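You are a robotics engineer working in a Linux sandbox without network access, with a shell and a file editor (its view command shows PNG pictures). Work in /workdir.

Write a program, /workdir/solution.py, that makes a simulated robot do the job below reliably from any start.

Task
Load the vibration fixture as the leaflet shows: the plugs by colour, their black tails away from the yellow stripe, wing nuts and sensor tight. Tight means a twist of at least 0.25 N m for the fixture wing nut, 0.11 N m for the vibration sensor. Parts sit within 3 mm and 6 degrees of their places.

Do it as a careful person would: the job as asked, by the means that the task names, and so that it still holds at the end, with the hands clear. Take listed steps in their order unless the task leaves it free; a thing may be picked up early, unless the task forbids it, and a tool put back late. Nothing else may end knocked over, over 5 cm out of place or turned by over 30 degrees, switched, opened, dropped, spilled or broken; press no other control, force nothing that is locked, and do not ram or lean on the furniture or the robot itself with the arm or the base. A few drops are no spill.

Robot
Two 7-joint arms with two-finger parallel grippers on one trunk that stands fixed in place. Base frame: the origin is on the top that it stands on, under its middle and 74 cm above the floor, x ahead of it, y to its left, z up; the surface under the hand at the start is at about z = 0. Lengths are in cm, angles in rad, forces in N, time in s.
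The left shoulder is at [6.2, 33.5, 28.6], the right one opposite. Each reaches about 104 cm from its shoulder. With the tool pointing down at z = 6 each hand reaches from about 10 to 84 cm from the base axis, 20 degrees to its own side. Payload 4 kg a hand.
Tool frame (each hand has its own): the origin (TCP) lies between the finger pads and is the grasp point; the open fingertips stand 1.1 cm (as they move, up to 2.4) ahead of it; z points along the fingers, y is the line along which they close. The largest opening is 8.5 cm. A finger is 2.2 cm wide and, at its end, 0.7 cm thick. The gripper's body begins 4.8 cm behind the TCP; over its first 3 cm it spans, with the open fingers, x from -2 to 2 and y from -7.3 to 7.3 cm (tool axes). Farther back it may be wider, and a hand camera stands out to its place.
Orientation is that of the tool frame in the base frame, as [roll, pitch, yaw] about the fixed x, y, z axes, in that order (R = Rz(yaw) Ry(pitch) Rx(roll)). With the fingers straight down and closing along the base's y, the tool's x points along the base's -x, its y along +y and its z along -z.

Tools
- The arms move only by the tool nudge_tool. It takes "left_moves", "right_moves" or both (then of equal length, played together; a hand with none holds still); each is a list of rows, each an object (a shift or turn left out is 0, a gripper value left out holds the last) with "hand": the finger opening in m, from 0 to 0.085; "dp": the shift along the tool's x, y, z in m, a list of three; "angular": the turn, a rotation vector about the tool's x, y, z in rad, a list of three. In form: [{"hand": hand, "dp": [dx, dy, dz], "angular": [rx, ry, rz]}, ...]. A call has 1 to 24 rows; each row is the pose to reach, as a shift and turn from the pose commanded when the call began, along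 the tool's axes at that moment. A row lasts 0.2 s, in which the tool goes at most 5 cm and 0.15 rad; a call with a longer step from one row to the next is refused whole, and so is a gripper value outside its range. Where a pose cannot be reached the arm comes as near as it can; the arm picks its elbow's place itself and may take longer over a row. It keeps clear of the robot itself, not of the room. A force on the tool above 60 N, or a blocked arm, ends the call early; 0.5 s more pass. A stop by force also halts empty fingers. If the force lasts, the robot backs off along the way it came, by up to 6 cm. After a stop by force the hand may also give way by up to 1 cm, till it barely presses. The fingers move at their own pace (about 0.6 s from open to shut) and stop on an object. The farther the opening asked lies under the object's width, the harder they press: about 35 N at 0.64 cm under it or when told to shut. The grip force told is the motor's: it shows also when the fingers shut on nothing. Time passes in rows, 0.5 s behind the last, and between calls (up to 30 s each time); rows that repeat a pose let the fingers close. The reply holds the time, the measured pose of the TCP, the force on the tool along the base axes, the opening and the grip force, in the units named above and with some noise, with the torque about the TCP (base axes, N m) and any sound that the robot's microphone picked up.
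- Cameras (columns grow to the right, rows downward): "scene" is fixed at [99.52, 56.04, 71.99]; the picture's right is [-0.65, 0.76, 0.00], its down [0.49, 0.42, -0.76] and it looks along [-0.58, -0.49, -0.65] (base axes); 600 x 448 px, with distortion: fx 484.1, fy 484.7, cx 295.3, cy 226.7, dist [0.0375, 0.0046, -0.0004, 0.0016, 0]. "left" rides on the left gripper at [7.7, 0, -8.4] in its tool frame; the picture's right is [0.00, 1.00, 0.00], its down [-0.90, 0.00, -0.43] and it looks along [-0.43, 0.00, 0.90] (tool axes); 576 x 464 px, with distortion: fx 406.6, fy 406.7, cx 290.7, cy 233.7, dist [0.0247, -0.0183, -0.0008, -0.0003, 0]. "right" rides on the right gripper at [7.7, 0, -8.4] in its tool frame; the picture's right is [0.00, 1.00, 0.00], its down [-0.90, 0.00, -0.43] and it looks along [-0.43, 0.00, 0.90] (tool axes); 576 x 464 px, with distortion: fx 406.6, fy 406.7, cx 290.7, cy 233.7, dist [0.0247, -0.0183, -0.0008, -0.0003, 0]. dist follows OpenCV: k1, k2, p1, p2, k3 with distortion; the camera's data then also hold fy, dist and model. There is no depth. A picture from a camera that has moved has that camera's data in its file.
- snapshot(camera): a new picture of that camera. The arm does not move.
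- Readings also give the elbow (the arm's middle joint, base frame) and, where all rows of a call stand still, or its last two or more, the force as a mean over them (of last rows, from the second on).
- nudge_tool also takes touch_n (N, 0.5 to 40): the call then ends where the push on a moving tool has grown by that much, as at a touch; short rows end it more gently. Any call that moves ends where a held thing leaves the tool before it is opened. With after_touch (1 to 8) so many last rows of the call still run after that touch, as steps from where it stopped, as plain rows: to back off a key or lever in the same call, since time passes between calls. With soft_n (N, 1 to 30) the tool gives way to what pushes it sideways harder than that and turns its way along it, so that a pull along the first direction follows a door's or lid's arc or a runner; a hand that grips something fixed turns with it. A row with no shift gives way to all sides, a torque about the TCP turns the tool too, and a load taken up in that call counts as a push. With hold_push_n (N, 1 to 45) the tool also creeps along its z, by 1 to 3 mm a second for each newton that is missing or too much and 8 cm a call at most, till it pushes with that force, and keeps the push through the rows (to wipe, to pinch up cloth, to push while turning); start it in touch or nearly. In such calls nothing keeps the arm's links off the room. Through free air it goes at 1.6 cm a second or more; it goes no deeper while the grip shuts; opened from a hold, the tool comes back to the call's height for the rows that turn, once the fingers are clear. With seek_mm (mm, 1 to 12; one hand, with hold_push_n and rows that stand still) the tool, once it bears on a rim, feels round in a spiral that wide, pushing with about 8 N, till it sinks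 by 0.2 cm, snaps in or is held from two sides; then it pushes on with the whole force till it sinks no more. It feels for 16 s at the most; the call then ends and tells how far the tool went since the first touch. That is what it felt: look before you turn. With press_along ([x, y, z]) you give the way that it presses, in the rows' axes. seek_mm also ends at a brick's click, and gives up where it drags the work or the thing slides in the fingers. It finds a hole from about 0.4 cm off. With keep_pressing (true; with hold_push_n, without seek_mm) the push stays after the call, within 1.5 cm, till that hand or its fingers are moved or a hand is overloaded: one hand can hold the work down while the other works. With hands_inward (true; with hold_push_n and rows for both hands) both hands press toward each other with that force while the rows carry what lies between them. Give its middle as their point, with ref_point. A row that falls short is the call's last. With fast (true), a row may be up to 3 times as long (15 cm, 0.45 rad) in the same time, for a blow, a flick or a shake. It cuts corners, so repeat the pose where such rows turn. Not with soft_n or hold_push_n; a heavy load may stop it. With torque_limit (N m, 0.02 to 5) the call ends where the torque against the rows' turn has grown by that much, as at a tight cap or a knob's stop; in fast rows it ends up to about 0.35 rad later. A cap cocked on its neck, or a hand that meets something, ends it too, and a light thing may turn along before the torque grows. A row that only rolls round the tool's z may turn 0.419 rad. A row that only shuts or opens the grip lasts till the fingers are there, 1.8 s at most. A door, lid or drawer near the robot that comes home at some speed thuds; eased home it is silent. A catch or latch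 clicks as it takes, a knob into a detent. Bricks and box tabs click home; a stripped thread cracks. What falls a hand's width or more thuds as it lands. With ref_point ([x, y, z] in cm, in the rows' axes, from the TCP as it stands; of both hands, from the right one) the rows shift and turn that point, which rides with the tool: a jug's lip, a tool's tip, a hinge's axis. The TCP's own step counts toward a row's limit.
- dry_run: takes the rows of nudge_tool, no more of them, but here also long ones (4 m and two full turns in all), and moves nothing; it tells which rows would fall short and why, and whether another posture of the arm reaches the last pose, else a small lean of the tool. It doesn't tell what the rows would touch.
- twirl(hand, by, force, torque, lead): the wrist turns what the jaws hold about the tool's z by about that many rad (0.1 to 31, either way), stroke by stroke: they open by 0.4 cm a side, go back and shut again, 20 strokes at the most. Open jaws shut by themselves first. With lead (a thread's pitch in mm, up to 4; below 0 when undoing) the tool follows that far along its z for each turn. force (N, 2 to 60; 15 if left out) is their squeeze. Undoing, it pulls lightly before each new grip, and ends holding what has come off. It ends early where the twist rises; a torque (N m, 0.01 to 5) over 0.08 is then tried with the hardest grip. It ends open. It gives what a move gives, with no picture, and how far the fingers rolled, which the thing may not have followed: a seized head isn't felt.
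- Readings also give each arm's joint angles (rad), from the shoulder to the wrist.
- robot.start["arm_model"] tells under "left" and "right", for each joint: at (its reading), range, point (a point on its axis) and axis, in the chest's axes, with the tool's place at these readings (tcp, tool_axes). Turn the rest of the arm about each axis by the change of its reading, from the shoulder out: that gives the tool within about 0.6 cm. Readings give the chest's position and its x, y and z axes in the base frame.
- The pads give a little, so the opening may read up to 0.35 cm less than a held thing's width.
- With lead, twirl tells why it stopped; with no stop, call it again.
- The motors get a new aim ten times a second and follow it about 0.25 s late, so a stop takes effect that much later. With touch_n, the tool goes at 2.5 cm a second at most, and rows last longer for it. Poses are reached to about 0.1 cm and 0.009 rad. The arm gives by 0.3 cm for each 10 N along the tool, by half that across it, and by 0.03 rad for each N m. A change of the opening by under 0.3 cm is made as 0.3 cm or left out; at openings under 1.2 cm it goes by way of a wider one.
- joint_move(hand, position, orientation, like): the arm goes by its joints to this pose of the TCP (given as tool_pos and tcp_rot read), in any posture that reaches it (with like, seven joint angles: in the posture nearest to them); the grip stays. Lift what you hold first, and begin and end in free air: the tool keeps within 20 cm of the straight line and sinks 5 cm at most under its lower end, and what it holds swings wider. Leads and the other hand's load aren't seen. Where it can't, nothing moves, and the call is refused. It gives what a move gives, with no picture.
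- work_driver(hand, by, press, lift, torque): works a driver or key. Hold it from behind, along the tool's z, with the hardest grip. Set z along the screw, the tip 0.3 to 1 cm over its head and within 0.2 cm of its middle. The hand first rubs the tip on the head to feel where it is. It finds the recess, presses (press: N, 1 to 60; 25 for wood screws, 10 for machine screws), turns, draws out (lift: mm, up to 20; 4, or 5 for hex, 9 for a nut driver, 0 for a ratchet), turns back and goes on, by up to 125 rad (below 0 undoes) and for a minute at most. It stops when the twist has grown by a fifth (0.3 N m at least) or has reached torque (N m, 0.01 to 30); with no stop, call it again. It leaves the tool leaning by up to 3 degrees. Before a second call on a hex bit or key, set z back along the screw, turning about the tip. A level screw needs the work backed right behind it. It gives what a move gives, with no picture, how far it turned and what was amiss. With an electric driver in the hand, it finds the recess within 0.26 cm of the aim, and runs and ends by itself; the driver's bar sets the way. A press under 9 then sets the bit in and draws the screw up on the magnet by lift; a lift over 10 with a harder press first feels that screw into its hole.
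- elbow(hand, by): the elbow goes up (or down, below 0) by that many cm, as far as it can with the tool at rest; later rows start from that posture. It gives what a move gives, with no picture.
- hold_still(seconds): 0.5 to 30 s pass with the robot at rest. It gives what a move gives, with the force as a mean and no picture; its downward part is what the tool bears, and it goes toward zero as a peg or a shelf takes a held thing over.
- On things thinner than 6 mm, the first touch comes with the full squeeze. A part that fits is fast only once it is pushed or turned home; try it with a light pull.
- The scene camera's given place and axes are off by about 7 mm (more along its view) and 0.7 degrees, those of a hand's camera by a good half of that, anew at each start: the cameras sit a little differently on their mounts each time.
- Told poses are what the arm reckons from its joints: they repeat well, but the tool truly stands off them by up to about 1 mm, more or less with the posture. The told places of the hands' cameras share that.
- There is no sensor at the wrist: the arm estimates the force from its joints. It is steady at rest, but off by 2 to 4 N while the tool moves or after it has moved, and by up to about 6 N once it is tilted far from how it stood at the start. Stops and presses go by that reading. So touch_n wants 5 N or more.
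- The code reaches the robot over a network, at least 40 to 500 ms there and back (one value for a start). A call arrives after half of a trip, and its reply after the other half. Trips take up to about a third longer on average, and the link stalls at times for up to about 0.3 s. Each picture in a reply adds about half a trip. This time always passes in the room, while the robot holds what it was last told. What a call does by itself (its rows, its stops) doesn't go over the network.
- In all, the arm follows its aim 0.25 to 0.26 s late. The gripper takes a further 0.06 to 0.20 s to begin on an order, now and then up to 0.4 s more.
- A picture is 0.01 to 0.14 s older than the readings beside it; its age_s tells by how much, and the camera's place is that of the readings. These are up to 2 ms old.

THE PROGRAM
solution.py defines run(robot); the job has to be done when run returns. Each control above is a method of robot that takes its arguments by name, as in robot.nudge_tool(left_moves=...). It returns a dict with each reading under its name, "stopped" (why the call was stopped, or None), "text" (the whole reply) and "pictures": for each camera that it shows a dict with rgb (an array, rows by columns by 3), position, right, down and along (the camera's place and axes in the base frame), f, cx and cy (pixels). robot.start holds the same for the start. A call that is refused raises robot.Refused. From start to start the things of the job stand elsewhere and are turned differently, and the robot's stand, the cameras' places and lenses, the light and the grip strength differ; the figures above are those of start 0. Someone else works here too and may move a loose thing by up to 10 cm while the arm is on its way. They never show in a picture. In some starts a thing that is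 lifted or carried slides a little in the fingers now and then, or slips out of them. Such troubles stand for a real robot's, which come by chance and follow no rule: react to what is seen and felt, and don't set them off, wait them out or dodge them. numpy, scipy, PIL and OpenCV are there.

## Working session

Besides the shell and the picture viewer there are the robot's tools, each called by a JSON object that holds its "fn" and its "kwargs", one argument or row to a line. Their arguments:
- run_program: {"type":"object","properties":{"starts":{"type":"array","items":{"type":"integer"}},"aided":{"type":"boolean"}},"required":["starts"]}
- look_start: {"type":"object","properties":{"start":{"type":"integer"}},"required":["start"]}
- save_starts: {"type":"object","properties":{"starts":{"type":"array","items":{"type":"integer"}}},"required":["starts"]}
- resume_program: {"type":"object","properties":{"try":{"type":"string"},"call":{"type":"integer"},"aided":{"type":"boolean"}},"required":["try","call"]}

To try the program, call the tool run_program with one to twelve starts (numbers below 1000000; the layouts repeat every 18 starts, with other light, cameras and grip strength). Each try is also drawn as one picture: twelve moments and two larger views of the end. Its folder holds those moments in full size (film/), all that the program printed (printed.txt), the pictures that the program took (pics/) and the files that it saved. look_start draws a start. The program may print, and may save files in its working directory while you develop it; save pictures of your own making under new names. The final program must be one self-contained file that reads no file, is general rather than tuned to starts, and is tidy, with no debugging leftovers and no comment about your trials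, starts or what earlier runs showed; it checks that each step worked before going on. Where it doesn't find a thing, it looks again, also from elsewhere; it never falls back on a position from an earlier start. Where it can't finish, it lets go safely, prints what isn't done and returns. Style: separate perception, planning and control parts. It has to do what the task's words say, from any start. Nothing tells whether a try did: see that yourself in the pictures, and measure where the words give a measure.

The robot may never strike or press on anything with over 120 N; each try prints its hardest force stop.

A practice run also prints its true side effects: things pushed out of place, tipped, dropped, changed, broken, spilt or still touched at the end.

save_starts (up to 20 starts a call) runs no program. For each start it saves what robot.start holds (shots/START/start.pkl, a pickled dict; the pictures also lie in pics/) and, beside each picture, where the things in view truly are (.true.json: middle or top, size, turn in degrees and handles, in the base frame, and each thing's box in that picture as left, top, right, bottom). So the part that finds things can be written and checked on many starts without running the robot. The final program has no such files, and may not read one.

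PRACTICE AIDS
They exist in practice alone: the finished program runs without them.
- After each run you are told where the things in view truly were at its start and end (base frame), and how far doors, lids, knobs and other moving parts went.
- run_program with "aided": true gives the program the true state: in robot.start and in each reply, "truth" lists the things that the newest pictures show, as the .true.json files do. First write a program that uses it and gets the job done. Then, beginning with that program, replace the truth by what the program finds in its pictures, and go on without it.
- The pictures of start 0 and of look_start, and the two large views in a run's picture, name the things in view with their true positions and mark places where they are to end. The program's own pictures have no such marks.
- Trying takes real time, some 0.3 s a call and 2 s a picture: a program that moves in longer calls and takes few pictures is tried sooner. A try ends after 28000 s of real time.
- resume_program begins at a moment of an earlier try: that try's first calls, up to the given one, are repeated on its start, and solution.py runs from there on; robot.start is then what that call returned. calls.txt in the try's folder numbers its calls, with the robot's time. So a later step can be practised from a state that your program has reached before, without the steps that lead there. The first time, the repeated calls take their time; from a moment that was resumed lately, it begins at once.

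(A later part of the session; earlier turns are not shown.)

```bash
cd /workdir && wc -l src/*.py dev/harness.py && cat src/1_geometry.py src/2a_view.py
```

```text
   406 src/1_geometry.py
   222 src/2a_view.py
   275 src/2b_find.py
   147 src/2c_scene.py
   149 src/3a_reach.py
   328 src/3b_plan.py
   111 src/4a_arm.py
   275 src/4b_work.py
   181 src/5_job.py
   102 dev/harness.py
  2196 total
"""Loads the vibration fixture: saddles, plugs, clamp bar, wing nuts and sensor.

Lengths are in cm, angles in rad, and a pose is a 4 x 4 matrix. The file has five parts:
geometry and part models, perception, planning, control, and the job itself.
"""
import itertools
from contextlib import suppress
from dataclasses import dataclass, field
from functools import cached_property, lru_cache

import cv2
import numpy as np
from scipy.spatial.transform import Rotation

# ======================================================================================
# Geometry and part models
# ======================================================================================

PI = np.pi
UP = np.array([0.0, 0.0, 1.0])


def frame(position=(0, 0, 0), rotation=None):
    pose = np.eye(4)
    pose[:3, 3] = position
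    if rotation is not None:
        pose[:3, :3] = rotation
    return pose


def shift(x=0.0, y=0.0, z=0.0):
    return frame((x, y, z))


def turn(vector):
    """Pose that turns by a rotation vector."""
    return frame(rotation=cv2.Rodrigues(np.asarray(vector, float))[0])


def about_x(angle):
    return turn((angle, 0, 0))


def about_y(angle):
    return turn((0, angle, 0))


def about_z(angle):
    return turn((0, 0, angle))


def inverse(pose):
    return np.linalg.inv(pose)


def apply(pose, points):
    return np.asarray(points, float) @ pose[:3, :3].T + pose[:3, 3]


def place_of(pose):
    return pose[:3, 3]


def yaw_of(pose):
    return np.arctan2(pose[1, 0], pose[0, 0])


def rotation_vector(pose):
    return Rotation.from_matrix(pose[:3, :3]).as_rotvec()


def apart(a, b):
    """Distance and angle between two poses."""
    step = inverse(a) @ b
    return np.linalg.norm(place_of(step)), np.linalg.norm(rotation_vector(step))


def levelled(pose, height):
    """The pose with its z upright, at a given height."""
    return shift(*place_of(pose)[:2], height) @ about_z(yaw_of(pose))


def nudged(pose, change):
    """The pose shifted by change[:3] and turned about its origin by change[3:], in outer axes."""
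    return frame(place_of(pose) + change[:3], turn(change[3:])[:3, :3] @ pose[:3, :3])


def raised(pose, height):
    return shift(z=height) @ pose


def wrap(angle):
    return (angle + PI) % (2 * PI) - PI


def unit(vector):
    return vector / np.linalg.norm(vector, axis=-1, keepdims=True)


DOWN = about_y(PI)


class Solid:
    """Convex body between two rings of corners.

    A mark is a flat patch on another body. Edges under the height sharp_from don't show well in pictures.
    """

    def __init__(self, low, high, paint, mark=False, sharp_from=-np.inf):
        self.low, self.high = np.array(low, float), np.array(high, float)
        self.paint, self.mark, self.sharp_from = paint, mark, sharp_from
        self.corners = np.vstack([self.low, self.high])
        low, high = self.low, self.high
        next_low, next_high = np.roll(low, -1, axis=0), np.roll(high, -1, axis=0)
        cap = np.cross(low[1] - low[0], low[2] - low[0])
        normals = unit(np.vstack([cap, cap, np.cross(next_low - low, high - low)]))
        on_face = np.vstack([low[0], high[0], low])
        outward = np.sign(((on_face - self.corners.mean(0)) * normals).sum(1))
        self.normals = normals * outward[:, None]
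        self.offsets = (self.normals * on_face).sum(1)
        sides = 2 + np.arange(len(low))
        self.edges = list(zip(
            np.vstack([low, high, low]), np.vstack([next_low, next_high, high]),
            np.r_[0 * sides, 0 * sides + 1, np.roll(sides, 1)], np.r_[sides, sides, sides]))

    def moved(self, pose):
        return Solid(apply(pose, self.low), apply(pose, self.high), self.paint, self.mark)


def block(xs, ys, zs, paint, **options):
    ring = [(xs[0], ys[0]), (xs[1], ys[0]), (xs[1], ys[1]), (xs[0], ys[1])]
    return Solid(*[[(x, y, z) for x, y in ring] for z in zs], paint, **options)


def column(diameters, zs, paint, x=0.0, sides=20, phase=0.0, **options):
    """Upright cylinder, cone or prism; the diameters are taken across the corners."""
    angles = phase + 2 * PI * np.arange(sides) / sides
    rings = [np.c_[x + d / 2 * np.cos(angles), d / 2 * np.sin(angles), np.full(sides, z)]
             for d, z in zip(np.broadcast_to(diameters, 2), zs)]
    return Solid(*rings, paint, **options)


class Boxes:
    """A set of oriented boxes."""

    def __init__(self, centres, axes, halves):
        self.centres, self.axes, self.halves = centres, axes, halves

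    @staticmethod
    def of(*spans):
        """Boxes given by their x, y and z ranges."""
        spans = np.array(spans, float).reshape(-1, 3, 2)
        return Boxes(spans.mean(2), np.tile(np.eye(3), (len(spans), 1, 1)),
                     abs(spans[..., 1] - spans[..., 0]) / 2)

    @staticmethod
    def join(sets):
        return Boxes(*[np.concatenate([getattr(boxes, name) for boxes in sets])
                       for name in ('centres', 'axes', 'halves')])

    def at(self, pose):
        return Boxes(apply(pose, self.centres), pose[:3, :3] @ self.axes, self.halves)

    def grown(self, margin):
        return Boxes(self.centres, self.axes, self.halves + margin)

    def lowest(self):
        """Height of the lowest corner of each box."""
        return self.centres[:, 2] - (abs(self.axes[:, 2]) * self.halves).sum(1)

    def touches(self, other, margin=0.0):
        """Whether any box comes within the margin of any of the other's (separating axes)."""
        between = other.centres[None] - self.centres[:, None]
        reach = (abs(self.axes) @ self.halves[..., None])[:, None, :, 0] + \
                (abs(other.axes) @ other.halves[..., None])[None, :, :, 0]
        i, j = np.nonzero((abs(between) < reach + margin).all(2))
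        if not len(i):
            return False
        own, its = self.axes[i].transpose(0, 2, 1), other.axes[j].transpose(0, 2, 1)
        lines = np.concatenate([own, its, np.cross(own[:, :, None], its[:, None]).reshape(-1, 9, 3)], 1)
        lines /= np.maximum(np.linalg.norm(lines, axis=2, keepdims=True), 1e-6)
        gaps = (abs(lines @ between[i, j][..., None]) - abs(lines @ self.axes[i]) @ self.halves[i][..., None]
                - abs(lines @ other.axes[j]) @ other.halves[j][..., None])
        return bool((gaps.max(1) < max(margin, 1e-3)).any())


class Shape:
    """What a kind of thing looks like (solids), what room it takes (boxes) and how it can rest."""

    def __init__(self, name, solids, boxes=None, rests=None, period=2 * PI, spacing=0.3, symmetries=(np.eye(4),)):
        self.name, self.solids, self.boxes, self.symmetries = name, solids, boxes, symmetries
        self.rests = {key: self.grounded(pose) for key, pose in (rests or {'level': np.eye(4)}).items()}
        self.period, self.spacing = period, spacing

    @cached_property
    def corners(self):
        return np.vstack([solid.corners for solid in self.solids])

    @cached_property
    def middle(self):
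        return (self.corners.min(0) + self.corners.max(0)) / 2

    @cached_property
    def radius(self):
        return np.linalg.norm(self.corners - self.middle, axis=1).max()

    def grounded(self, pose):
        """The pose shifted so that the shape's middle is over the origin and it rests on z = 0."""
        x, y, _ = apply(pose, self.middle)
        return shift(-x, -y, -apply(pose, self.corners)[:, 2].min()) @ pose

    @cached_property
    def edge_points(self):
        """Points along all edges: place, direction, both faces' normals, and the solid's number."""
        rows = []
        for number, solid in enumerate(self.solids):
            for start, end, one, two in solid.edges:
                length = np.linalg.norm(end - start)
                count = max(1, round(length / self.spacing)) if length > 0.05 and start[2] > solid.sharp_from else 0
                rows += [(start + (end - start) * (k + 0.5) / count, (end - start) / length,
                          solid.normals[one], solid.normals[two], number) for k in range(count)]
        return [np.array(items) for items in zip(*rows)]

    @cached_property
    def inner_points(self):
        """About a hundred points scattered through the bodies, and their paints."""
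        bodies, chance = [solid for solid in self.solids if not solid.mark], np.random.default_rng(0)
        sizes = np.array([np.sort(np.ptp(solid.corners, axis=0))[1:].prod() for solid in bodies])
        points, paints = [], []
        for solid, count in zip(bodies, np.ceil(100 * sizes / sizes.sum()).astype(int)):
            ring = chance.dirichlet(np.full(len(solid.low), 1.0 / len(solid.low)), count)
            points += list(ring @ solid.low + chance.random((count, 1)) * (ring @ (solid.high - solid.low)))
            paints += [solid.paint] * count
        return np.array(points), paints

    @cached_property
    def planes(self):
        """Face planes of the bodies (not the marks), and the index at which each body begins."""
        bodies = [solid for solid in self.solids if not solid.mark]
        return (np.vstack([solid.normals for solid in bodies]), np.hstack([solid.offsets for solid in bodies]),
                np.cumsum([0] + [len(solid.offsets) for solid in bodies[:-1]]))

    def encloses(self, points, depth):
        """Which points lie at least that deep in one of the bodies."""
        normals, offsets, firsts = self.planes
        return (np.maximum.reduceat(points @ normals.T - offsets, firsts, axis=1) < -depth).any(1)


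PLATE = 1.4
STUD_X, STUD_TOP = 8.8, 11.5
SADDLE_WIDTH, SADDLE_FLOOR, SLEEVE, POCKET_PITCH = 4.57, 0.8, 3.6, 4.6
BAR_WIDTH, BAR_THICKNESS, BAR_STUD_TOP = 3.15, 1.22, 1.9
PLUG_WIDTH, PLUG_TAIL = 2.79, 1.79
NUT_SPAN, NUT_BODY = 3.9, 1.69
SENSOR_FLATS, SENSOR_BODY = 1.9, 1.745


def base_shape():
    """Origin in the middle of the underside, x along the row of studs, the yellow stripe toward -y."""
    solids = [block((-10.46, 10.46), (-5.47, 5.47), (0, PLATE - 0.07), 'plate', sharp_from=0.7),
              block((-8.025, 8.025), (-5.205, -4.37), (PLATE, PLATE + 0.02), 'yellow', mark=True)]
    for x in (-STUD_X, STUD_X):
        solids += [column(0.7, (PLATE, 10.1), 'metal', x, sharp_from=np.inf),
                   column(0.8, (10.1, STUD_TOP - 0.12), 'metal', x),
                   column((0.8, 0.68), (STUD_TOP - 0.12, STUD_TOP), 'metal', x)]
    boxes = Boxes.of([(-10.5, 10.5), (-5.5, 5.5), (0, PLATE - 0.3)],
                     *[[(x - 0.4, x + 0.4), (-0.4, 0.4), (PLATE, STUD_TOP)] for x in (-STUD_X, STUD_X)])
    return Shape('base', solids, boxes)


def saddle_shape():
    half = SADDLE_WIDTH / 2
    solids = [block((-9.98, 9.98), (-half, half), (0, SADDLE_FLOOR), 'white')]
    for x, side in itertools.product((-POCKET_PITCH, 0, POCKET_PITCH), (-1, 1)):
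        solids.append(block((x + side * 1.45, x + side * 1.93), (-half, half), (SADDLE_FLOOR, 1.83), 'white'))
        solids.append(block((x - 1.45, x + 1.45), (side * 1.9, side * half), (SADDLE_FLOOR, 1.13), 'white'))
    for x in (-STUD_X, STUD_X):
        solids.append(column(2.2, (SADDLE_FLOOR, SLEEVE - 0.05), 'white', x))
        solids.append(column(1.18, (SLEEVE - 0.05, SLEEVE - 0.04), 'hole', x, mark=True))
    boxes = Boxes.of([(-10, 10), (-half, half), (0, 1.8)],
                     *[[(x - 1.1, x + 1.1), (-1.1, 1.1), (1.8, SLEEVE)] for x in (-STUD_X, STUD_X)])
    return Shape('saddle', solids, boxes, period=PI)


def bar_shape():
    half = BAR_WIDTH / 2
    solids = [block((-9.97, 9.97), (-half, half), (0, BAR_THICKNESS), 'red'),
              column(0.47, (BAR_THICKNESS, BAR_STUD_TOP), 'metal')]
    solids += [column(0.95, (BAR_THICKNESS, BAR_THICKNESS + 0.01), 'hole', x, mark=True) for x in (-STUD_X, STUD_X)]
    boxes = Boxes.of([(-10, 10), (-half, half), (0, BAR_THICKNESS)], [(-0.25, 0.25), (-0.25, 0.25), (0, BAR_STUD_TOP)])
    return Shape('clamp bar', solids, boxes, period=PI)


def plug_shape(colour):
    """Origin in the middle of the coloured body, x toward the tail."""
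    full = PLUG_WIDTH / np.cos(PI / 8)
    body = [((full - 0.26, full), (-1.79, -1.66)), (full, (-1.66, 1.66)), ((full, full - 0.26), (1.66, 1.79))]
    solids = [column(diameters, ends, colour, sides=8, phase=PI / 8) for diameters, ends in body]
    solids += [column(1.79, (-3.0, -1.79), 'metal'), column(PLUG_TAIL, (1.79, 3.6), 'dark'),
               column((1.46, 0.875), (3.6, 5.59), 'dark')]
    boxes = Boxes.of([(-1.8, 1.8), (-1.4, 1.4), (-1.4, 1.4)], [(-3.1, 5.6), (-0.88, 0.88), (-0.88, 0.88)])
    return Shape(colour + ' plug', [solid.moved(about_y(PI / 2)) for solid in solids], boxes, spacing=0.2,
                 symmetries=[about_x(k * PI / 4) for k in range(8)])


def tipped(angle):
    """Turns an upright part so that its top tips toward x and its own x lies along y."""
    return about_y(angle) @ about_z(PI / 2)


def nut_shape():
    """Origin in the middle of the foot, z along the thread, wings along x."""
    profile = [(0.8, 0.22), (1.23, 0.3), (1.95, 1.1), (1.95, 1.81), (1.57, 2.02), (1.04, 1.79), (0.76, 1.23)]
    wings = [Solid(*[[(side * r, y, z) for r, z in profile] for y in (-0.18, 0.18)], 'metal') for side in (-1, 1)]
    boxes = Boxes.of([(-0.85, 0.85), (-0.85, 0.85), (0, 1.2)], [(-1.95, 1.95), (-0.2, 0.2), (0.3, 2.0)])
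    rests = {'level': tipped(PI / 2), 'rolled left': about_x(0.34) @ tipped(PI / 2),
             'rolled right': about_x(-0.34) @ tipped(PI / 2), 'nose down': tipped(2.25),
             'upright': np.eye(4), 'inverted': tipped(PI)}
    return Shape('wing nut', [column(NUT_BODY, (0, 1.2), 'metal')] + wings, boxes, rests, spacing=0.15,
                 symmetries=[np.eye(4), about_z(PI)])


def sensor_shape():
    """Origin in the middle of the foot, z along the thread, two flats facing y."""
    solids = [column(SENSOR_FLATS / np.cos(PI / 6), (0, 0.9), 'brass', sides=6),
              column(SENSOR_BODY, (0.9, 2.57), 'brass'), column(0.35, (2.57, 3.13), 'metal', sides=12)]
    boxes = Boxes.of([(-1.1, 1.1), (-0.95, 0.95), (0, 2.6)], [(-0.2, 0.2), (-0.2, 0.2), (2.6, 3.15)])
    return Shape('sensor', solids, boxes, {'level': tipped(1.615), 'upright': np.eye(4)}, spacing=0.15,
                 symmetries=[about_z(k * PI / 3) for k in range(6)])


def leaflet_shape():
    """Origin in the middle of the front foot edge; the board leans back toward y."""
    lean = about_x(-0.52)
    board = block((-21, 21), (0, 0.3), (0, 30.5), 'white').moved(lean)
    boxes = Boxes.join([Boxes.of([(-21, 21), (0, 10), (0, 30.5)]).at(lean), Boxes.of([(-21, 21), (10, 20), (0, 17)])])
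    return Shape('leaflet', [board], boxes, spacing=1.0)


BASE, SADDLE, BAR, NUT, SENSOR, LEAFLET = (
    base_shape(), saddle_shape(), bar_shape(), nut_shape(), sensor_shape(), leaflet_shape())
BEAMS = (SADDLE, BAR)
PLUGS = {colour: plug_shape(colour) for colour in ('blue', 'orange', 'grey')}


def fingertip(opening):
    """How far the fingertips stand ahead of the TCP at an opening."""
    return np.sqrt(32.6 - (opening / 2 - 0.49) ** 2) - 3.27


def finger_boxes(opening):
    tip, half = fingertip(opening), opening / 2
    return Boxes.of(*[[(-1.1, 1.1), (side * half, side * (half + thickness)), (tip - 3.7, tip - back)]
                      for side in (-1, 1) for thickness, back in ((0.7, 0.0), (1.3, 0.6))])


def hand_boxes(opening):
    """Linkage, body, camera and wrist in the tool frame."""
    tip, links, knuckles = fingertip(opening), opening / 2 + 3.2, max(6.3, opening / 2 + 3.1)
    return Boxes.of([(-1.4, 1.4), (-links, links), (tip - 5.5, tip - 3.5)],
                    [(-2, 2), (-knuckles, knuckles), (-9.8, tip - 5.5)],
                    [(-5.4, 3.7), (-3.7, 3.7), (-13, -8.2)], [(3.7, 10), (-2.3, 2.3), (-13, -8.1)],
                    [(-4.6, 8.1), (-4.6, 4.6), (-17.3, -13)], [(-4.6, 4.6), (-4.6, 4.6), (-36, -17.3)])


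def post(x, y, radius, height):
    slab = Boxes.of([(-radius, radius), (-0.42 * radius, 0.42 * radius), (0, height)])
    return Boxes.join([slab.at(shift(x, y) @ about_z(k * PI / 4)) for k in range(4)])


CAMERA_ON_TOOL = frame((7.7, 0, -8.4), np.array([[0, -0.9026, -0.4305], [1, 0, 0], [0, -0.4305, 0.9026]]))
TRUNK = Boxes.join([post(0, 0, 4.8, 6.5), post(6.2, 33.5, 4.8, 34), post(6.2, -33.5, 4.8, 34),
                    Boxes.of([(-13, 7.3), (-2.6, 2.6), (6.5, 10.1)], [(-13, 2), (-2, 2), (10, 60)])])


@dataclass(eq=False)
class Thing:
    """A thing in the room, as last seen or placed."""
    shape: Shape
    pose: np.ndarray
    rest: str = 'level'
    score: float = 0.0
    support: float = 0.0
    mounted: bool = False
    failed_grips: list = field(default_factory=list)
    stopovers: list = field(default_factory=list)

    @property
    def middle(self):
        return apply(self.pose, self.shape.middle)

    @property
    def floor(self):
        """The frame on the surface right under the thing's middle."""
        return self.pose @ inverse(self.shape.rests[self.rest])

    @property
    def boxes(self):
        return self.shape.boxes.at(self.pose)

    @property
    def on_mat(self):
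        """Whether it rests on the mat in one of its usual ways."""
        return bool(abs(self.floor[2, 3]) < 0.01 and self.floor[2, 2] > 0.99999)


# ======================================================================================
# Perception
# ======================================================================================

# Each paint's range of log(red / green), log(blue / green) and log brightness, all relative to the mat.
PAINTS = {
    'mat': ((-0.04, 0.04), (-0.04, 0.04), (-0.8, 0.4)),
    'dark': ((0.14, 0.40), (0.02, 0.22), (-3.0, -0.3)),
    'plate': ((0.14, 0.32), (0.05, 0.20), (-1.5, 0.35)),
    'white': ((0.18, 0.36), (-0.10, 0.06), (-0.5, 1.0)),
    'grey': ((0.16, 0.28), (0.07, 0.17), (-0.5, 0.4)),
    'metal': ((0.11, 0.36), (-0.02, 0.22), (-3.0, 1.0)),
    'yellow': ((0.22, 0.50), (-1.30, -0.40), (-0.2, 0.5)),
    'brass': ((0.15, 0.56), (-1.10, -0.20), (-1.3, 0.5)),
    'orange': ((0.60, 1.10), (-1.10, -0.35), (-1.0, 0.4)),
    'red': ((0.70, 1.70), (-0.20, 0.20), (-1.2, 0.3)),
    'blue': ((-0.55, 0.00), (0.35, 1.00), (-1.2, 0.3)),
    'hole': ((-9.0, 9.0), (-9.0, 9.0), (-3.0, -0.3)),
}
PAINT_SOFTNESS = (0.07, 0.07, 0.25)
FAR = 1000.0


def fill_hull(canvas, pixels, value):
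    cv2.fillConvexPoly(canvas, cv2.convexHull(np.round(16 * pixels).astype(np.int32)), value, shift=4)


def finger_shape(opening):
    """The two fingers and their links, as the hand camera sees them."""
    tip, half = fingertip(opening), opening / 2
    finger = [(0, 0), (0.6, 0), (1.35, -0.7), (1.45, -3.75), (0, -3.75)]
    link = [(0.3, -3.7), (1.5, -3.6), (2.5, -4.0), (3.6, -7.0), (0.3, -7.0)]
    return Shape('fingers', [Solid(*[[(x, side * (half + y), tip + z) for y, z in outline] for x in (-width, width)], 'dark')
                             for side in (-1, 1) for outline, width in ((finger, 1.1), (link, 1.4))])


@lru_cache(maxsize=None)
def pixel_rays(size, focal, centre, lens):
    """The direction in which each pixel looks, in the camera's axes and with a z of 1."""
    pixels = np.dstack(np.indices(size)[::-1]).reshape(-1, 1, 2)
    flat = cv2.undistortPoints((pixels - np.array(centre)) / focal, np.eye(3), np.array(lens)).reshape(*size, 2)
    return np.dstack([flat, np.ones(size)]).astype(np.float32)


class View:
    """A picture of a hand camera, with the tool pose and finger opening at which it was taken."""

    def __init__(self, picture, tool, opening, mount):
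        self.rgb = picture['rgb'].astype(np.float32)
        self.size = self.rgb.shape[:2]
        self.focal = np.array([picture['f'], picture.get('fy', picture['f'])])
        self.centre = np.array([picture['cx'], picture['cy']])
        self.lens = np.r_[picture.get('dist', []), np.zeros(5)][:5]
        axes = np.c_[picture['right'], picture['down'], picture['along']]
        self.told = frame(picture['position'], Rotation.from_matrix(axes).as_matrix())
        self.tool, self.opening, self.likeness = tool, opening, {}
        self.remount(mount)

    def remount(self, mount):
        """Corrects the camera's told place by how it truly sits on the hand."""
        self.camera = self.told @ mount
        self.eye, self.from_world = place_of(self.camera), inverse(self.camera)
        fingers = np.zeros(self.size, np.uint8)
        for solid in finger_shape(self.opening).solids:
            fill_hull(fingers, self.project(apply(self.tool, solid.corners)), 1)
        self.usable = cv2.dilate(fingers, np.ones((3, 3)), iterations=22 if np.allclose(mount, np.eye(4)) else 5) == 0

    def project(self, points):
        """Pixels of points in the base frame."""
        local = apply(self.from_world, points)
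        x, y = np.moveaxis(np.clip(local[..., :2] / np.maximum(local[..., 2:], 0.5), -2, 2), -1, 0)
        k1, k2, p1, p2, k3 = self.lens
        r = np.minimum(x * x + y * y, 1.2)
        scale = 1 + r * (k1 + r * (k2 + r * k3))
        bent = [x * scale + 2 * p1 * x * y + p2 * (r + 2 * x * x), y * scale + p1 * (r + 2 * y * y) + 2 * p2 * x * y]
        return np.stack(bent, -1) * self.focal + self.centre

    def sample(self, image, pixels):
        """Values of an image at pixels; zero outside the picture."""
        flat = np.asarray(pixels, np.float32).reshape(-1, pixels.shape[-2], 2)
        values = cv2.remap(np.asarray(image, np.float32), flat, None, cv2.INTER_LINEAR)
        return values.reshape(pixels.shape[:-1] + image.shape[2:])

    def pixel_size(self, point):
        return np.linalg.norm(point - self.eye, axis=-1) / self.focal[0]

    def render(self, things):
        """The depth of the nearest thing at each pixel, and its paint's number in PAINTS; 0 where there is none."""
        rays = pixel_rays(self.size, *map(tuple, (self.focal, self.centre, self.lens)))
        depth, paints = np.full(self.size, FAR, np.float32), np.zeros(self.size, np.uint8)
        for thing in things:
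            local = self.from_world @ thing.pose
            for solid in thing.shape.solids:
                pixels = self.project(apply(thing.pose, solid.corners))
                (left, top), (right, bottom) = np.maximum([pixels.min(0), pixels.max(0) + 1], 0).astype(int)
                window, normals = np.s_[top:bottom, left:right], solid.normals @ local[:3, :3].T
                entry = first_crossings(rays[window] @ normals.T, solid.offsets + normals @ place_of(local), [0])[..., 0]
                nearer = (entry > 0) & (entry < depth[window])
                depth[window][nearer], paints[window][nearer] = entry[nearer], list(PAINTS).index(solid.paint)
        return depth, paints

    @cached_property
    def tints(self):
        logs = np.log(cv2.GaussianBlur(self.rgb, (0, 0), 0.7) + 8)
        red, green, blue = np.moveaxis(logs, -1, 0)
        mat = (green - red > 0.11) & (green - red < 0.4) & (green - blue > 0.02) & (green - blue < 0.25) & (green > 4)
        red, green, blue = np.moveaxis(logs - np.median(logs[mat] if mat.sum() > 500 else [[4.8, 5.04, 4.93]], 0), -1, 0)
        return red - green, blue - green, (red + green + blue) / 3

    @cached_property
    def sharpness(self):
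        """How sharply the brightness changes at each pixel, from 0 to 1."""
        return np.clip((cv2.morphologyEx(self.tints[2], cv2.MORPH_GRADIENT, np.ones((3, 3))) - 0.12) / 0.1, 0, 1)

    def like(self, paint):
        """How well each pixel fits a paint, from 0 to 1."""
        if paint not in self.likeness:
            off = [np.maximum(low - tint, tint - high) / softness
                   for tint, (low, high), softness in zip(self.tints, PAINTS[paint], PAINT_SOFTNESS)]
            self.likeness[paint] = np.clip(1 - np.maximum.reduce(off), 0, 1)
        return self.likeness[paint]


def first_crossings(slopes, gaps, firsts):
    """Where rays enter convex bodies (inf: missed), from their slopes and gaps to the bodies' face planes."""
    crossing = gaps / np.where(abs(slopes) < 1e-9, 1e-9, slopes)
    enter = np.maximum.reduceat(np.where(slopes < 0, crossing, 0), firsts, axis=-1)
    leave = np.minimum.reduceat(np.where(slopes >= 0, crossing, np.inf), firsts, axis=-1)
    return np.where(enter < leave, enter, np.inf)


def ray_entries(shape, pose, eye, points):
    """Where the rays from the eye through the points enter each body; 1 is at the point."""
    normals, offsets, firsts = shape.planes
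    back = inverse(pose)
    eye = apply(back, eye)
    return first_crossings((apply(back, points) - eye) @ normals.T, offsets - normals @ eye, firsts)


def outline(view, thing, others):
    """Points (in the thing's frame) on its visible borders, with their outward directions and paints."""
    points, tangents, one, two, numbers = thing.shape.edge_points
    rays = apply(inverse(thing.pose), view.eye) - points
    keep = ((one * rays).sum(1) > 0) != ((two * rays).sum(1) > 0)
    outward = unit(np.cross(tangents[keep], rays[keep]) + 1e-9)
    outward *= np.sign((outward * (one + two)[keep]).sum(1, keepdims=True))
    points, paints = points[keep], np.array([solid.paint for solid in thing.shape.solids])[numbers[keep]]
    places = apply(thing.pose, points)
    beside = apply(thing.pose, points + outward * 2.5 * view.pixel_size(places)[:, None])
    on_edge = apply(thing.pose, points + outward * 0.005)
    keep = view.sample(view.usable, view.project(places)[None])[0] > 0.99
    sight = unit(thing.middle - view.eye)
    for other in [thing] + [other for other in others if other is not thing]:
        if np.linalg.norm(np.cross(other.middle - view.eye, sight)) < other.shape.radius + 1.5 * thing.shape.radius:
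            same = paints[:, None] == np.array([solid.paint for solid in other.shape.solids if not solid.mark])
            next_to = ray_entries(other.shape, other.pose, view.eye, beside)
            keep &= ~((ray_entries(other.shape, other.pose, view.eye, on_edge) < 0.995) | (next_to < 0.985)
                      | (same & np.isfinite(next_to))).any(1)
    return points[keep], outward[keep], paints[keep]


def match_edges(view, thing, others, reach):
    """Finds the picture's edge across each border point; gives points, normals, edge positions, weights."""
    points, outward, paints = outline(view, thing, others)
    if not len(points):
        return points, np.zeros((0, 2)), np.zeros(0), np.zeros(0)
    pixels = view.project(apply(thing.pose, points))
    normals = unit(view.project(apply(thing.pose, points + 0.02 * outward)) - pixels)
    steps = np.arange(-reach - 3, reach + 3.1, 0.5)
    lines = pixels[:, None] + steps[:, None] * normals[:, None]
    along = (normals[:, ::-1] * (1, -1))[:, None]
    colours = sum(view.sample(view.rgb, lines + k * along) for k in (-1, 0, 1)) / 3
    strength = np.linalg.norm(colours[:, 7:-3] + colours[:, 6:-4] - colours[:, 4:-6] - colours[:, 3:-7], axis=2)
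    strength *= view.sample(view.usable, lines[:, 5:-5]) > 0.99
    likeness = np.zeros(lines.shape[:2])
    for paint in set(paints):
        likeness[paints == paint] = view.sample(view.like(paint), lines[paints == paint])
    before, middle, after = strength[:, :-2], strength[:, 1:-1], strength[:, 2:]
    fitting = 0.15 + likeness[:, 2:-10] * (1 - 0.8 * likeness[:, 10:-2])
    merit = np.sqrt(middle) * fitting * ((middle >= before) & (middle > after)) * np.exp(-0.7 * (steps[6:-6] / reach) ** 2)
    best = np.arange(len(points)), merit.argmax(1)
    curve = np.minimum(before[best] - 2 * middle[best] + after[best], -1e-6)
    offsets = steps[6:-6][best[1]] + 0.25 * np.clip((before[best] - after[best]) / curve, -1, 1)
    weights = np.clip((middle[best] - 8) / 30, 0, 1) * np.minimum(fitting[best] + 0.2, 1) * (merit[best] > 0)
    return points, normals, (pixels * normals).sum(1) + offsets, weights


def fit_edges(arrange, spread, reaches, others=()):
    """Fits parameters so that model borders lie on picture edges.

    arrange(parameters) lists (view, thing) pairs; spread is how far each parameter may be from zero.
    Returns the parameters and the support: the share of border points that found their edge,
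    in that direction of the picture where the share is least.
    """
    spread = np.array(spread, float)
    values, support = np.zeros(len(spread)), 0.0
    for reach in reaches:
        matches = [match_edges(view, thing, others, reach) for view, thing in arrange(values)]
        weights = np.concatenate([match[3] for match in matches])
        if len(weights) < 8:
            return values, 0.0

        def misses(parameters):
            return np.concatenate([(view.project(apply(thing.pose, points)) * normals).sum(1) - edges
                                   for (view, thing), (points, normals, edges, _) in zip(arrange(parameters), matches)])

        start, start_miss = values, misses(values)
        slopes = np.array([misses(values + step) - start_miss for step in 1e-4 * np.eye(len(values))]).T / 1e-4
        miss = start_miss
        for scale in (reach / 2, reach / 3, reach / 4, reach / 4):
            weighted = slopes.T * weights / (1 + (miss / scale) ** 2) / (4 * scale) ** 2
            values = start - np.linalg.solve(weighted @ slopes + np.diag(spread ** -2.0),
                                             weighted @ start_miss + start / spread ** 2)
            miss = start_miss + slopes @ (values - start)
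        headings = np.arange(12) * PI / 12
        bearing = (np.vstack([match[1] for match in matches]) @ [np.cos(headings), np.sin(headings)]) ** 2
        allowed = np.concatenate([np.maximum(0.045 / view.pixel_size(apply(thing.pose, match[0])), 1.0)
                                  for (view, thing), match in zip(arrange(values), matches)])
        support = (((abs(miss) < allowed) & (weights > 0.1)) @ bearing / (bearing.sum(0) + 1e-6)).min()
    return values, support
```

```bash
cd /workdir && cat src/2b_find.py
```

```text
def stencil(canvas, gap, ring_width):
    """Weights for each paint's pixels on a canvas (together 1), and for a ring of pixels a gap away from them."""
    masks = {paint: canvas == number for number, paint in enumerate(PAINTS) if paint not in ('mat', 'hole')}
    roots = {paint: np.sqrt(mask.sum()) for paint, mask in masks.items() if mask.any()}
    weights = {paint: masks[paint] / np.float32(root * sum(roots.values())) for paint, root in roots.items()}
    distance = cv2.distanceTransform((canvas == 0).astype(np.uint8), cv2.DIST_L2, 3)
    ring = (distance > gap) & (distance <= gap + ring_width)
    return weights, ring / np.float32(max(ring.sum(), 1))


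class Clues:
    """What a picture shows beyond the mat and the things that are known."""

    def __init__(self, view, known):
        self.view, self.known = view, known
        self.depth, backdrop = view.render(known)
        explained = np.zeros(view.size, np.float32)
        for number in np.unique(backdrop):
            paint, expected = list(PAINTS)[number], np.float32(backdrop == number)
            fitting = view.like(paint)
            if paint == 'plate':  # it is glossy: only sharp edges betray a grey thing on it
                edges = view.sharpness * cv2.erode(expected, np.ones((9, 9)))
                fitting = fitting * (1 - cv2.morphologyEx(edges, cv2.MORPH_CLOSE, np.ones((15, 15))))
            explained = np.maximum(explained, cv2.dilate(expected, np.ones((5, 5))) * fitting)
        self.unexplained = cv2.morphologyEx(1 - explained, cv2.MORPH_OPEN, np.ones((3, 3))) * view.usable
        self.novelty = (0.4 + 0.6 * self.unexplained) * view.usable

    def shows(self, paint):
        """Where a new thing could be showing a paint; less so where something known would look alike."""
        return self.view.like(paint) * self.novelty

    def rate(self, thing):
        """How well a thing explains the picture (near 1 if well), and how much of it is in sight."""
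        view = self.view
        depth, canvas = view.render([thing])
        weights, ring = stencil(canvas, 2.0, max(2.0, 0.3 / view.pixel_size(thing.middle)))
        in_sight = view.usable & (depth < self.depth + 0.2)
        fit = sum((weights[paint] * self.shows(paint) * in_sight).sum() for paint in weights)
        share = sum((weights[paint] * in_sight).sum() for paint in weights)
        in_picture = view.sample(np.ones(view.size), view.project(apply(thing.pose, thing.shape.corners))[None]).mean()
        return fit / max(share, 1e-3) - 0.7 * (ring * self.unexplained).sum(), share * in_picture


def judged(thing, clues):
    """The thing with its score: near 1 if it explains all pictures, has its edges on theirs, and has room to be."""
    ratings, shares = np.array([clue.rate(thing) for clue in clues]).T
    points = apply(thing.pose, thing.shape.inner_points[0])
    buried = np.any([points[:, 2] < -0.2] + [other.shape.encloses(apply(inverse(other.pose), points), 0.15)
                                             for other in clues[0].known], axis=0)
    thing.score = ratings @ shares / max(shares.sum(), 1.0) * (0.75 + 0.25 * thing.support) - buried.mean()
    return thing


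def propose(clue, shape, rest, centre, radius, count):
    """Likely poses of a shape on the mat near a spot: its image, turned step by step, is slid over the picture."""
    view, height = clue.view, apply(shape.rests[rest], shape.middle)[2]
    cell = max(shape.radius / 22, 1.5 * view.pixel_size(np.r_[centre[:2], height]))
    half, span = int((1.3 * shape.radius + 0.5) / cell), int((radius + shape.radius) / cell)
    steps = np.arange(-span, span + 1) * cell
    grid = np.stack(np.broadcast_arrays(centre[0] + steps, centre[1] + steps[:, None], height), -1)
    pixels, eye = view.project(grid), view.eye - np.r_[centre[:2], 0]
    shows = {paint: view.sample(clue.shows(paint), pixels) for paint in {solid.paint for solid in shape.solids}}
    unexplained = view.sample(clue.unexplained, pixels)

    def image(pose):
        canvas = np.zeros((2 * half + 1, 2 * half + 1), np.uint8)
        for solid in sorted(shape.solids, key=lambda solid: (
                solid.mark, -np.linalg.norm(apply(pose, solid.corners) - eye, axis=1).min())):
            rays = apply(pose, solid.corners) - eye
            flat = eye + rays * (height - eye[2]) / np.minimum(rays[:, 2:], -1)
            fill_hull(canvas, flat[:, :2] / cell + half, list(PAINTS).index(solid.paint))
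        return canvas

    best, best_yaw = np.full(grid.shape[:2], -1.0), np.zeros(grid.shape[:2])
    for yaw in np.arange(0, shape.period, 0.1 if shape.radius > 8 else 0.2):
        weights, ring = stencil(image(about_z(yaw) @ shape.rests[rest]), 1.0, max(1.5, 0.4 / cell))
        layers = [(shows[paint], weights[paint]) for paint in weights] + [(unexplained, -0.7 * ring)]
        scores = sum(cv2.filter2D(layer, -1, kernel, borderType=cv2.BORDER_CONSTANT) for layer, kernel in layers)
        best_yaw[scores > best], best = yaw, np.maximum(best, scores)
    best[np.hypot(steps, steps[:, None]) > radius] = -1
    found = []
    while len(found) < count and best.max() > 0.2:
        at = np.unravel_index(best.argmax(), best.shape)
        found.append(Thing(shape, shift(*grid[at][:2]) @ about_z(best_yaw[at]) @ shape.rests[rest], rest))
        best[np.linalg.norm(grid - grid[at], axis=2) < min(shape.radius, 3.0)] = -1
    return found


def refine(views, thing, others, slack=0.5, free=False):
    """The thing fitted to the pictures' edges; unless it is free, it keeps its height and tilt."""
    middle = frame(thing.middle)

    def moved(change):
        return Thing(thing.shape, nudged(middle, change) @ inverse(middle) @ thing.pose, thing.rest)

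    reach = np.clip(slack / min(view.pixel_size(thing.middle) for view in views), 3, 18)
    lift, tilt = (2 * slack, 0.2) if free else (0.1 if thing.shape.radius > 8 else 1e-4, 1e-6)
    change, support = fit_edges(lambda change: [(view, moved(change)) for view in views],
                                (2 * slack, 2 * slack, lift, tilt, tilt, 0.3),
                                (reach, max(reach / 2, 3), max(reach / 4, 2.5), 2), others)
    fitted = moved(change if free else change * (1, 1, 0, 0, 0, 1))
    fitted.support = support
    return fitted


def find_on_mat(clues, shape, centre, radius, rests, count=1):
    """Things of a shape that rest on the mat near a spot: proposed by the first picture, judged by all."""
    views, known = [clue.view for clue in clues], clues[0].known
    guesses = [guess for rest in rests for guess in propose(clues[0], shape, rest, centre, radius, count)]
    return [judged(refine(views, guess, known, 0.5 if shape.radius > 4 else 0.25), clues) for guess in guesses]


class Swarm:
    """Search for a shape that may lie in any way: many trial poses climb toward what the pictures show."""

    def __init__(self, clues, shape):
        self.clues, self.shape, self.chance = clues, shape, np.random.default_rng(0)
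        points, paints = shape.inner_points
        names = sorted(set(paints))
        self.points, self.layers = points - shape.middle, np.array([names.index(paint) for paint in paints])
        self.maps = []
        for clue in clues:
            likes = np.array([clue.view.like(paint) for paint in names])
            gains = (np.maximum(likes, 0.4 * likes.max(0)) - 1 + clue.unexplained) * clue.view.usable
            self.maps.append(np.dstack([cv2.GaussianBlur(gain, (0, 0), 1.5) for gain in gains] + [clue.depth]))

    def gains(self, places, layers):
        """How far each picture speaks for a paint at each place (up to 1) or against it (down to -1)."""
        gains = []
        for clue, maps in zip(self.clues, self.maps):
            values = clue.view.sample(maps, clue.view.project(places))
            in_front = apply(clue.view.from_world, places)[..., 2] < values[..., -1] + 0.2
            gains.append(np.where(in_front, values[:, np.arange(places.shape[1]), layers], -0.15))
        return np.where(places[..., 2] < -0.2, -1.0, gains)

    def merits(self, middles, turns):
        """The gains of each trial pose, summed over the area that it takes up in the pictures."""
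        sights = unit(np.array([middles - clue.view.eye for clue in self.clues]))
        areas = abs(np.einsum('vni,nij->vnj', sights, turns)) @ (1 / self.points.std(0))
        places = middles[:, None] + self.points @ turns.transpose(0, 2, 1)
        return (areas * self.gains(places, self.layers).mean(2)).sum(0)

    def seeds(self, centre, radius, count):
        """Trial poses that each put one of the shape's points where its paint seems to be."""
        chance, rests = self.chance, np.array(list(self.shape.rests.values()))[:, :3, :3]
        places = chance.uniform((-radius, -radius, 0), (radius, radius, STUD_TOP + 3), (3000, len(self.points), 3))
        places += (*centre[:2], 0)
        odds = np.maximum(self.gains(places, self.layers).mean(0), 0.01).ravel() ** 4
        rows, numbers = np.unravel_index(chance.choice(len(odds), count, p=odds / odds.sum()), places.shape[:2])
        tilts = chance.normal(size=(count, 3)) * chance.choice((0.05, 0.3, 3.0), (count, 1))
        yaws = chance.uniform(-PI, PI, (count, 1)) * UP
        turns = (Rotation.from_rotvec(tilts) * Rotation.from_rotvec(yaws)).as_matrix() @ chance.choice(rests, count)
        return places[rows, numbers] - (turns @ self.points[numbers, :, None])[..., 0], turns

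    def climb(self, centre, radius):
        """The best distinct poses within a radius of a spot."""
        middles, turns = self.seeds(centre, radius, 8000)
        merits, extent = self.merits(middles, turns), self.points.std(0)
        leverage = np.sqrt((extent ** 2).sum() - extent ** 2)
        for count, step in ((400, 0.5), (200, 0.3), (100, 0.2), (50, 0.1)):
            best = np.argsort(-merits)[:count]
            middles, turns, merits = middles[best], turns[best], merits[best]
            for _ in range(25):
                shifts, spins = self.chance.normal(size=(2, count, 3)) * step * self.chance.random((2, count, 1))
                new_middles = middles + (turns @ (shifts * np.sqrt(extent))[..., None])[..., 0]
                new_turns = turns @ Rotation.from_rotvec(spins / leverage).as_matrix()
                new_merits = self.merits(new_middles, new_turns)
                better = new_merits > merits
                middles[better], turns[better], merits[better] = new_middles[better], new_turns[better], new_merits[better]
        things = []
        for k in np.argsort(-merits):
            thing = nearest_rest(self.shape, frame(middles[k], turns[k]) @ frame(-self.shape.middle))
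            if all(np.subtract(apart(thing.pose, other.pose), (0.5, 0.25)).max() > 0 for other in things):
                things.append(thing)
        return things[:8]


def nearest_rest(shape, pose):
    """A thing at a pose, described by the way of resting that it comes nearest to."""
    things = [Thing(shape, pose @ symmetry, rest) for symmetry in shape.symmetries for rest in shape.rests]
    return max(things, key=lambda thing: thing.floor[2, 2])


def find_anyhow(clues, shape, centre, radius):
    """Things of a shape that lie near a spot in any way and at any height, seen from several sides."""
    views, known = [clue.view for clue in clues], clues[0].known
    fits = [refine(views, guess, known, 0.4, free=True) for guess in Swarm(clues, shape).climb(centre, radius)]
    fits = [refine(views, nearest_rest(shape, fit.pose), known, 0.2, free=True) for fit in fits]
    return [judged(fit, clues) for fit in fits]


def shown(view, thing):
    """The share of a thing's corners that lie in the picture, clear of the fingers."""
    return view.sample(view.usable, view.project(apply(thing.pose, thing.shape.corners))[None]).mean()


def coverage(view, thing):
    """How far the visible part of a thing's outline is filled with the right paints."""
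    weights, _ = stencil(view.render([thing])[1] * view.usable, 0, 0)
    return sum((weights[paint] * view.like(paint)).sum() for paint in weights)


def ground_point(view):
    """Where the middle of the picture meets the table."""
    return view.eye - view.camera[:3, 2] * view.eye[2] / view.camera[2, 2]


class Ground:
    """A map of the table top: how mat-like and how white each cell has looked."""
    CELL, CORNER, SIZE = 0.5, np.array([-15.0, -85.0]), (340, 260)

    def __init__(self):
        rows, columns = np.indices(self.SIZE)
        self.points = np.dstack([self.CORNER[0] + columns * self.CELL, self.CORNER[1] + rows * self.CELL, 0 * rows])
        self.mat, self.white = np.zeros(self.SIZE, np.float32), np.zeros(self.SIZE, np.float32)

    def add(self, view):
        pixels = view.project(self.points)
        self.mat = np.maximum(self.mat, view.sample(cv2.erode(view.like('mat'), np.ones((3, 3))) * view.usable, pixels))
        self.white = np.maximum(self.white, view.sample(view.like('white') * view.usable, pixels))

    def add_footprint(self, thing):
        """A part stands on the mat, so the ground under it is mat too."""
        flat = (apply(thing.pose, thing.shape.corners)[:, :2] - self.CORNER) / self.CELL
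        hull = cv2.convexHull(np.round(flat).astype(np.int32))
        cv2.fillConvexPoly(self.mat, hull, 1.0)
        cv2.polylines(self.mat, [hull], True, 1.0, 7)

    def room(self, points):
        """Distance from each point to the nearest cell that isn't known to be mat."""
        mat = cv2.morphologyEx((self.mat > 0.5).astype(np.uint8), cv2.MORPH_CLOSE, np.ones((3, 3)))
        cells = ((np.asarray(points)[None, :, :2] - self.CORNER) / self.CELL).astype(np.float32)
        return cv2.remap(cv2.distanceTransform(mat, cv2.DIST_L2, 3), cells, None, cv2.INTER_NEAREST)[0] * self.CELL

    def board(self, facing):
        """The leaning board that faces a point: a long white foot edge with mat before it and at both ends."""
        white = np.where(self.mat > 0.5, -1, self.white).astype(np.float32)
        mat = np.where(self.mat > 0.5, 1, -self.white).astype(np.float32)
        steps = np.arange(-52, 53) * self.CELL
        best, best_yaw = np.zeros(self.SIZE), np.zeros(self.SIZE)
        for yaw in np.arange(0, 2 * PI, 0.05):
            along = abs(steps * np.cos(yaw) + steps[:, None] * np.sin(yaw))
            back = steps[:, None] * np.cos(yaw) - steps * np.sin(yaw)
            board, front = (along < 21) & (back > 0) & (back < 3), (along < 21) & (back < 0) & (back > -2)
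            ends = (along > 21) & (along < 24) & (back > 0) & (back < 3)
            scores = (cv2.filter2D(white, -1, 0.45 * board / board.sum())
                      + cv2.filter2D(mat, -1, 0.3 * front / front.sum() + 0.25 * ends / ends.sum()))
            scores *= (self.points - facing) @ (-np.sin(yaw), np.cos(yaw), 0) > 0
            best_yaw[scores > best], best = yaw, np.maximum(best, scores)
        at = np.unravel_index(best.argmax(), best.shape)
        return Thing(LEAFLET, frame(self.points[at]) @ about_z(best_yaw[at]), score=best[at])


def calibrate(views, base, others):
    """Finds how the camera sits on the hand from several pictures of the base; gives the mount and the fit's support."""
    mount, support = inverse(views[0].told) @ views[0].camera, 0.0
    for reaches in ((18, 10, 5), (3, 2, 2)):
        def correction(values):
            return nudged(np.eye(4), values[:6])

        def base_pose(values):
            return nudged(base.pose, np.r_[values[6:8], 0, 0, 0, values[8]])

        def arrange(values):
            undo, pose = inverse(correction(values)), base_pose(values)
            return [(view, Thing(BASE, frame(wobble) @ view.camera @ undo @ view.from_world @ pose))
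                    for view, wobble in zip(views, values[9:].reshape(-1, 3))]

        values, support = fit_edges(arrange, [0.5] * 3 + [0.01] * 3 + [1, 1, 0.1] + [0.03] * 3 * len(views), reaches, others)
        mount, base.pose = mount @ correction(values), base_pose(values)
        for view in views:
            view.remount(mount)
    return mount, support
```

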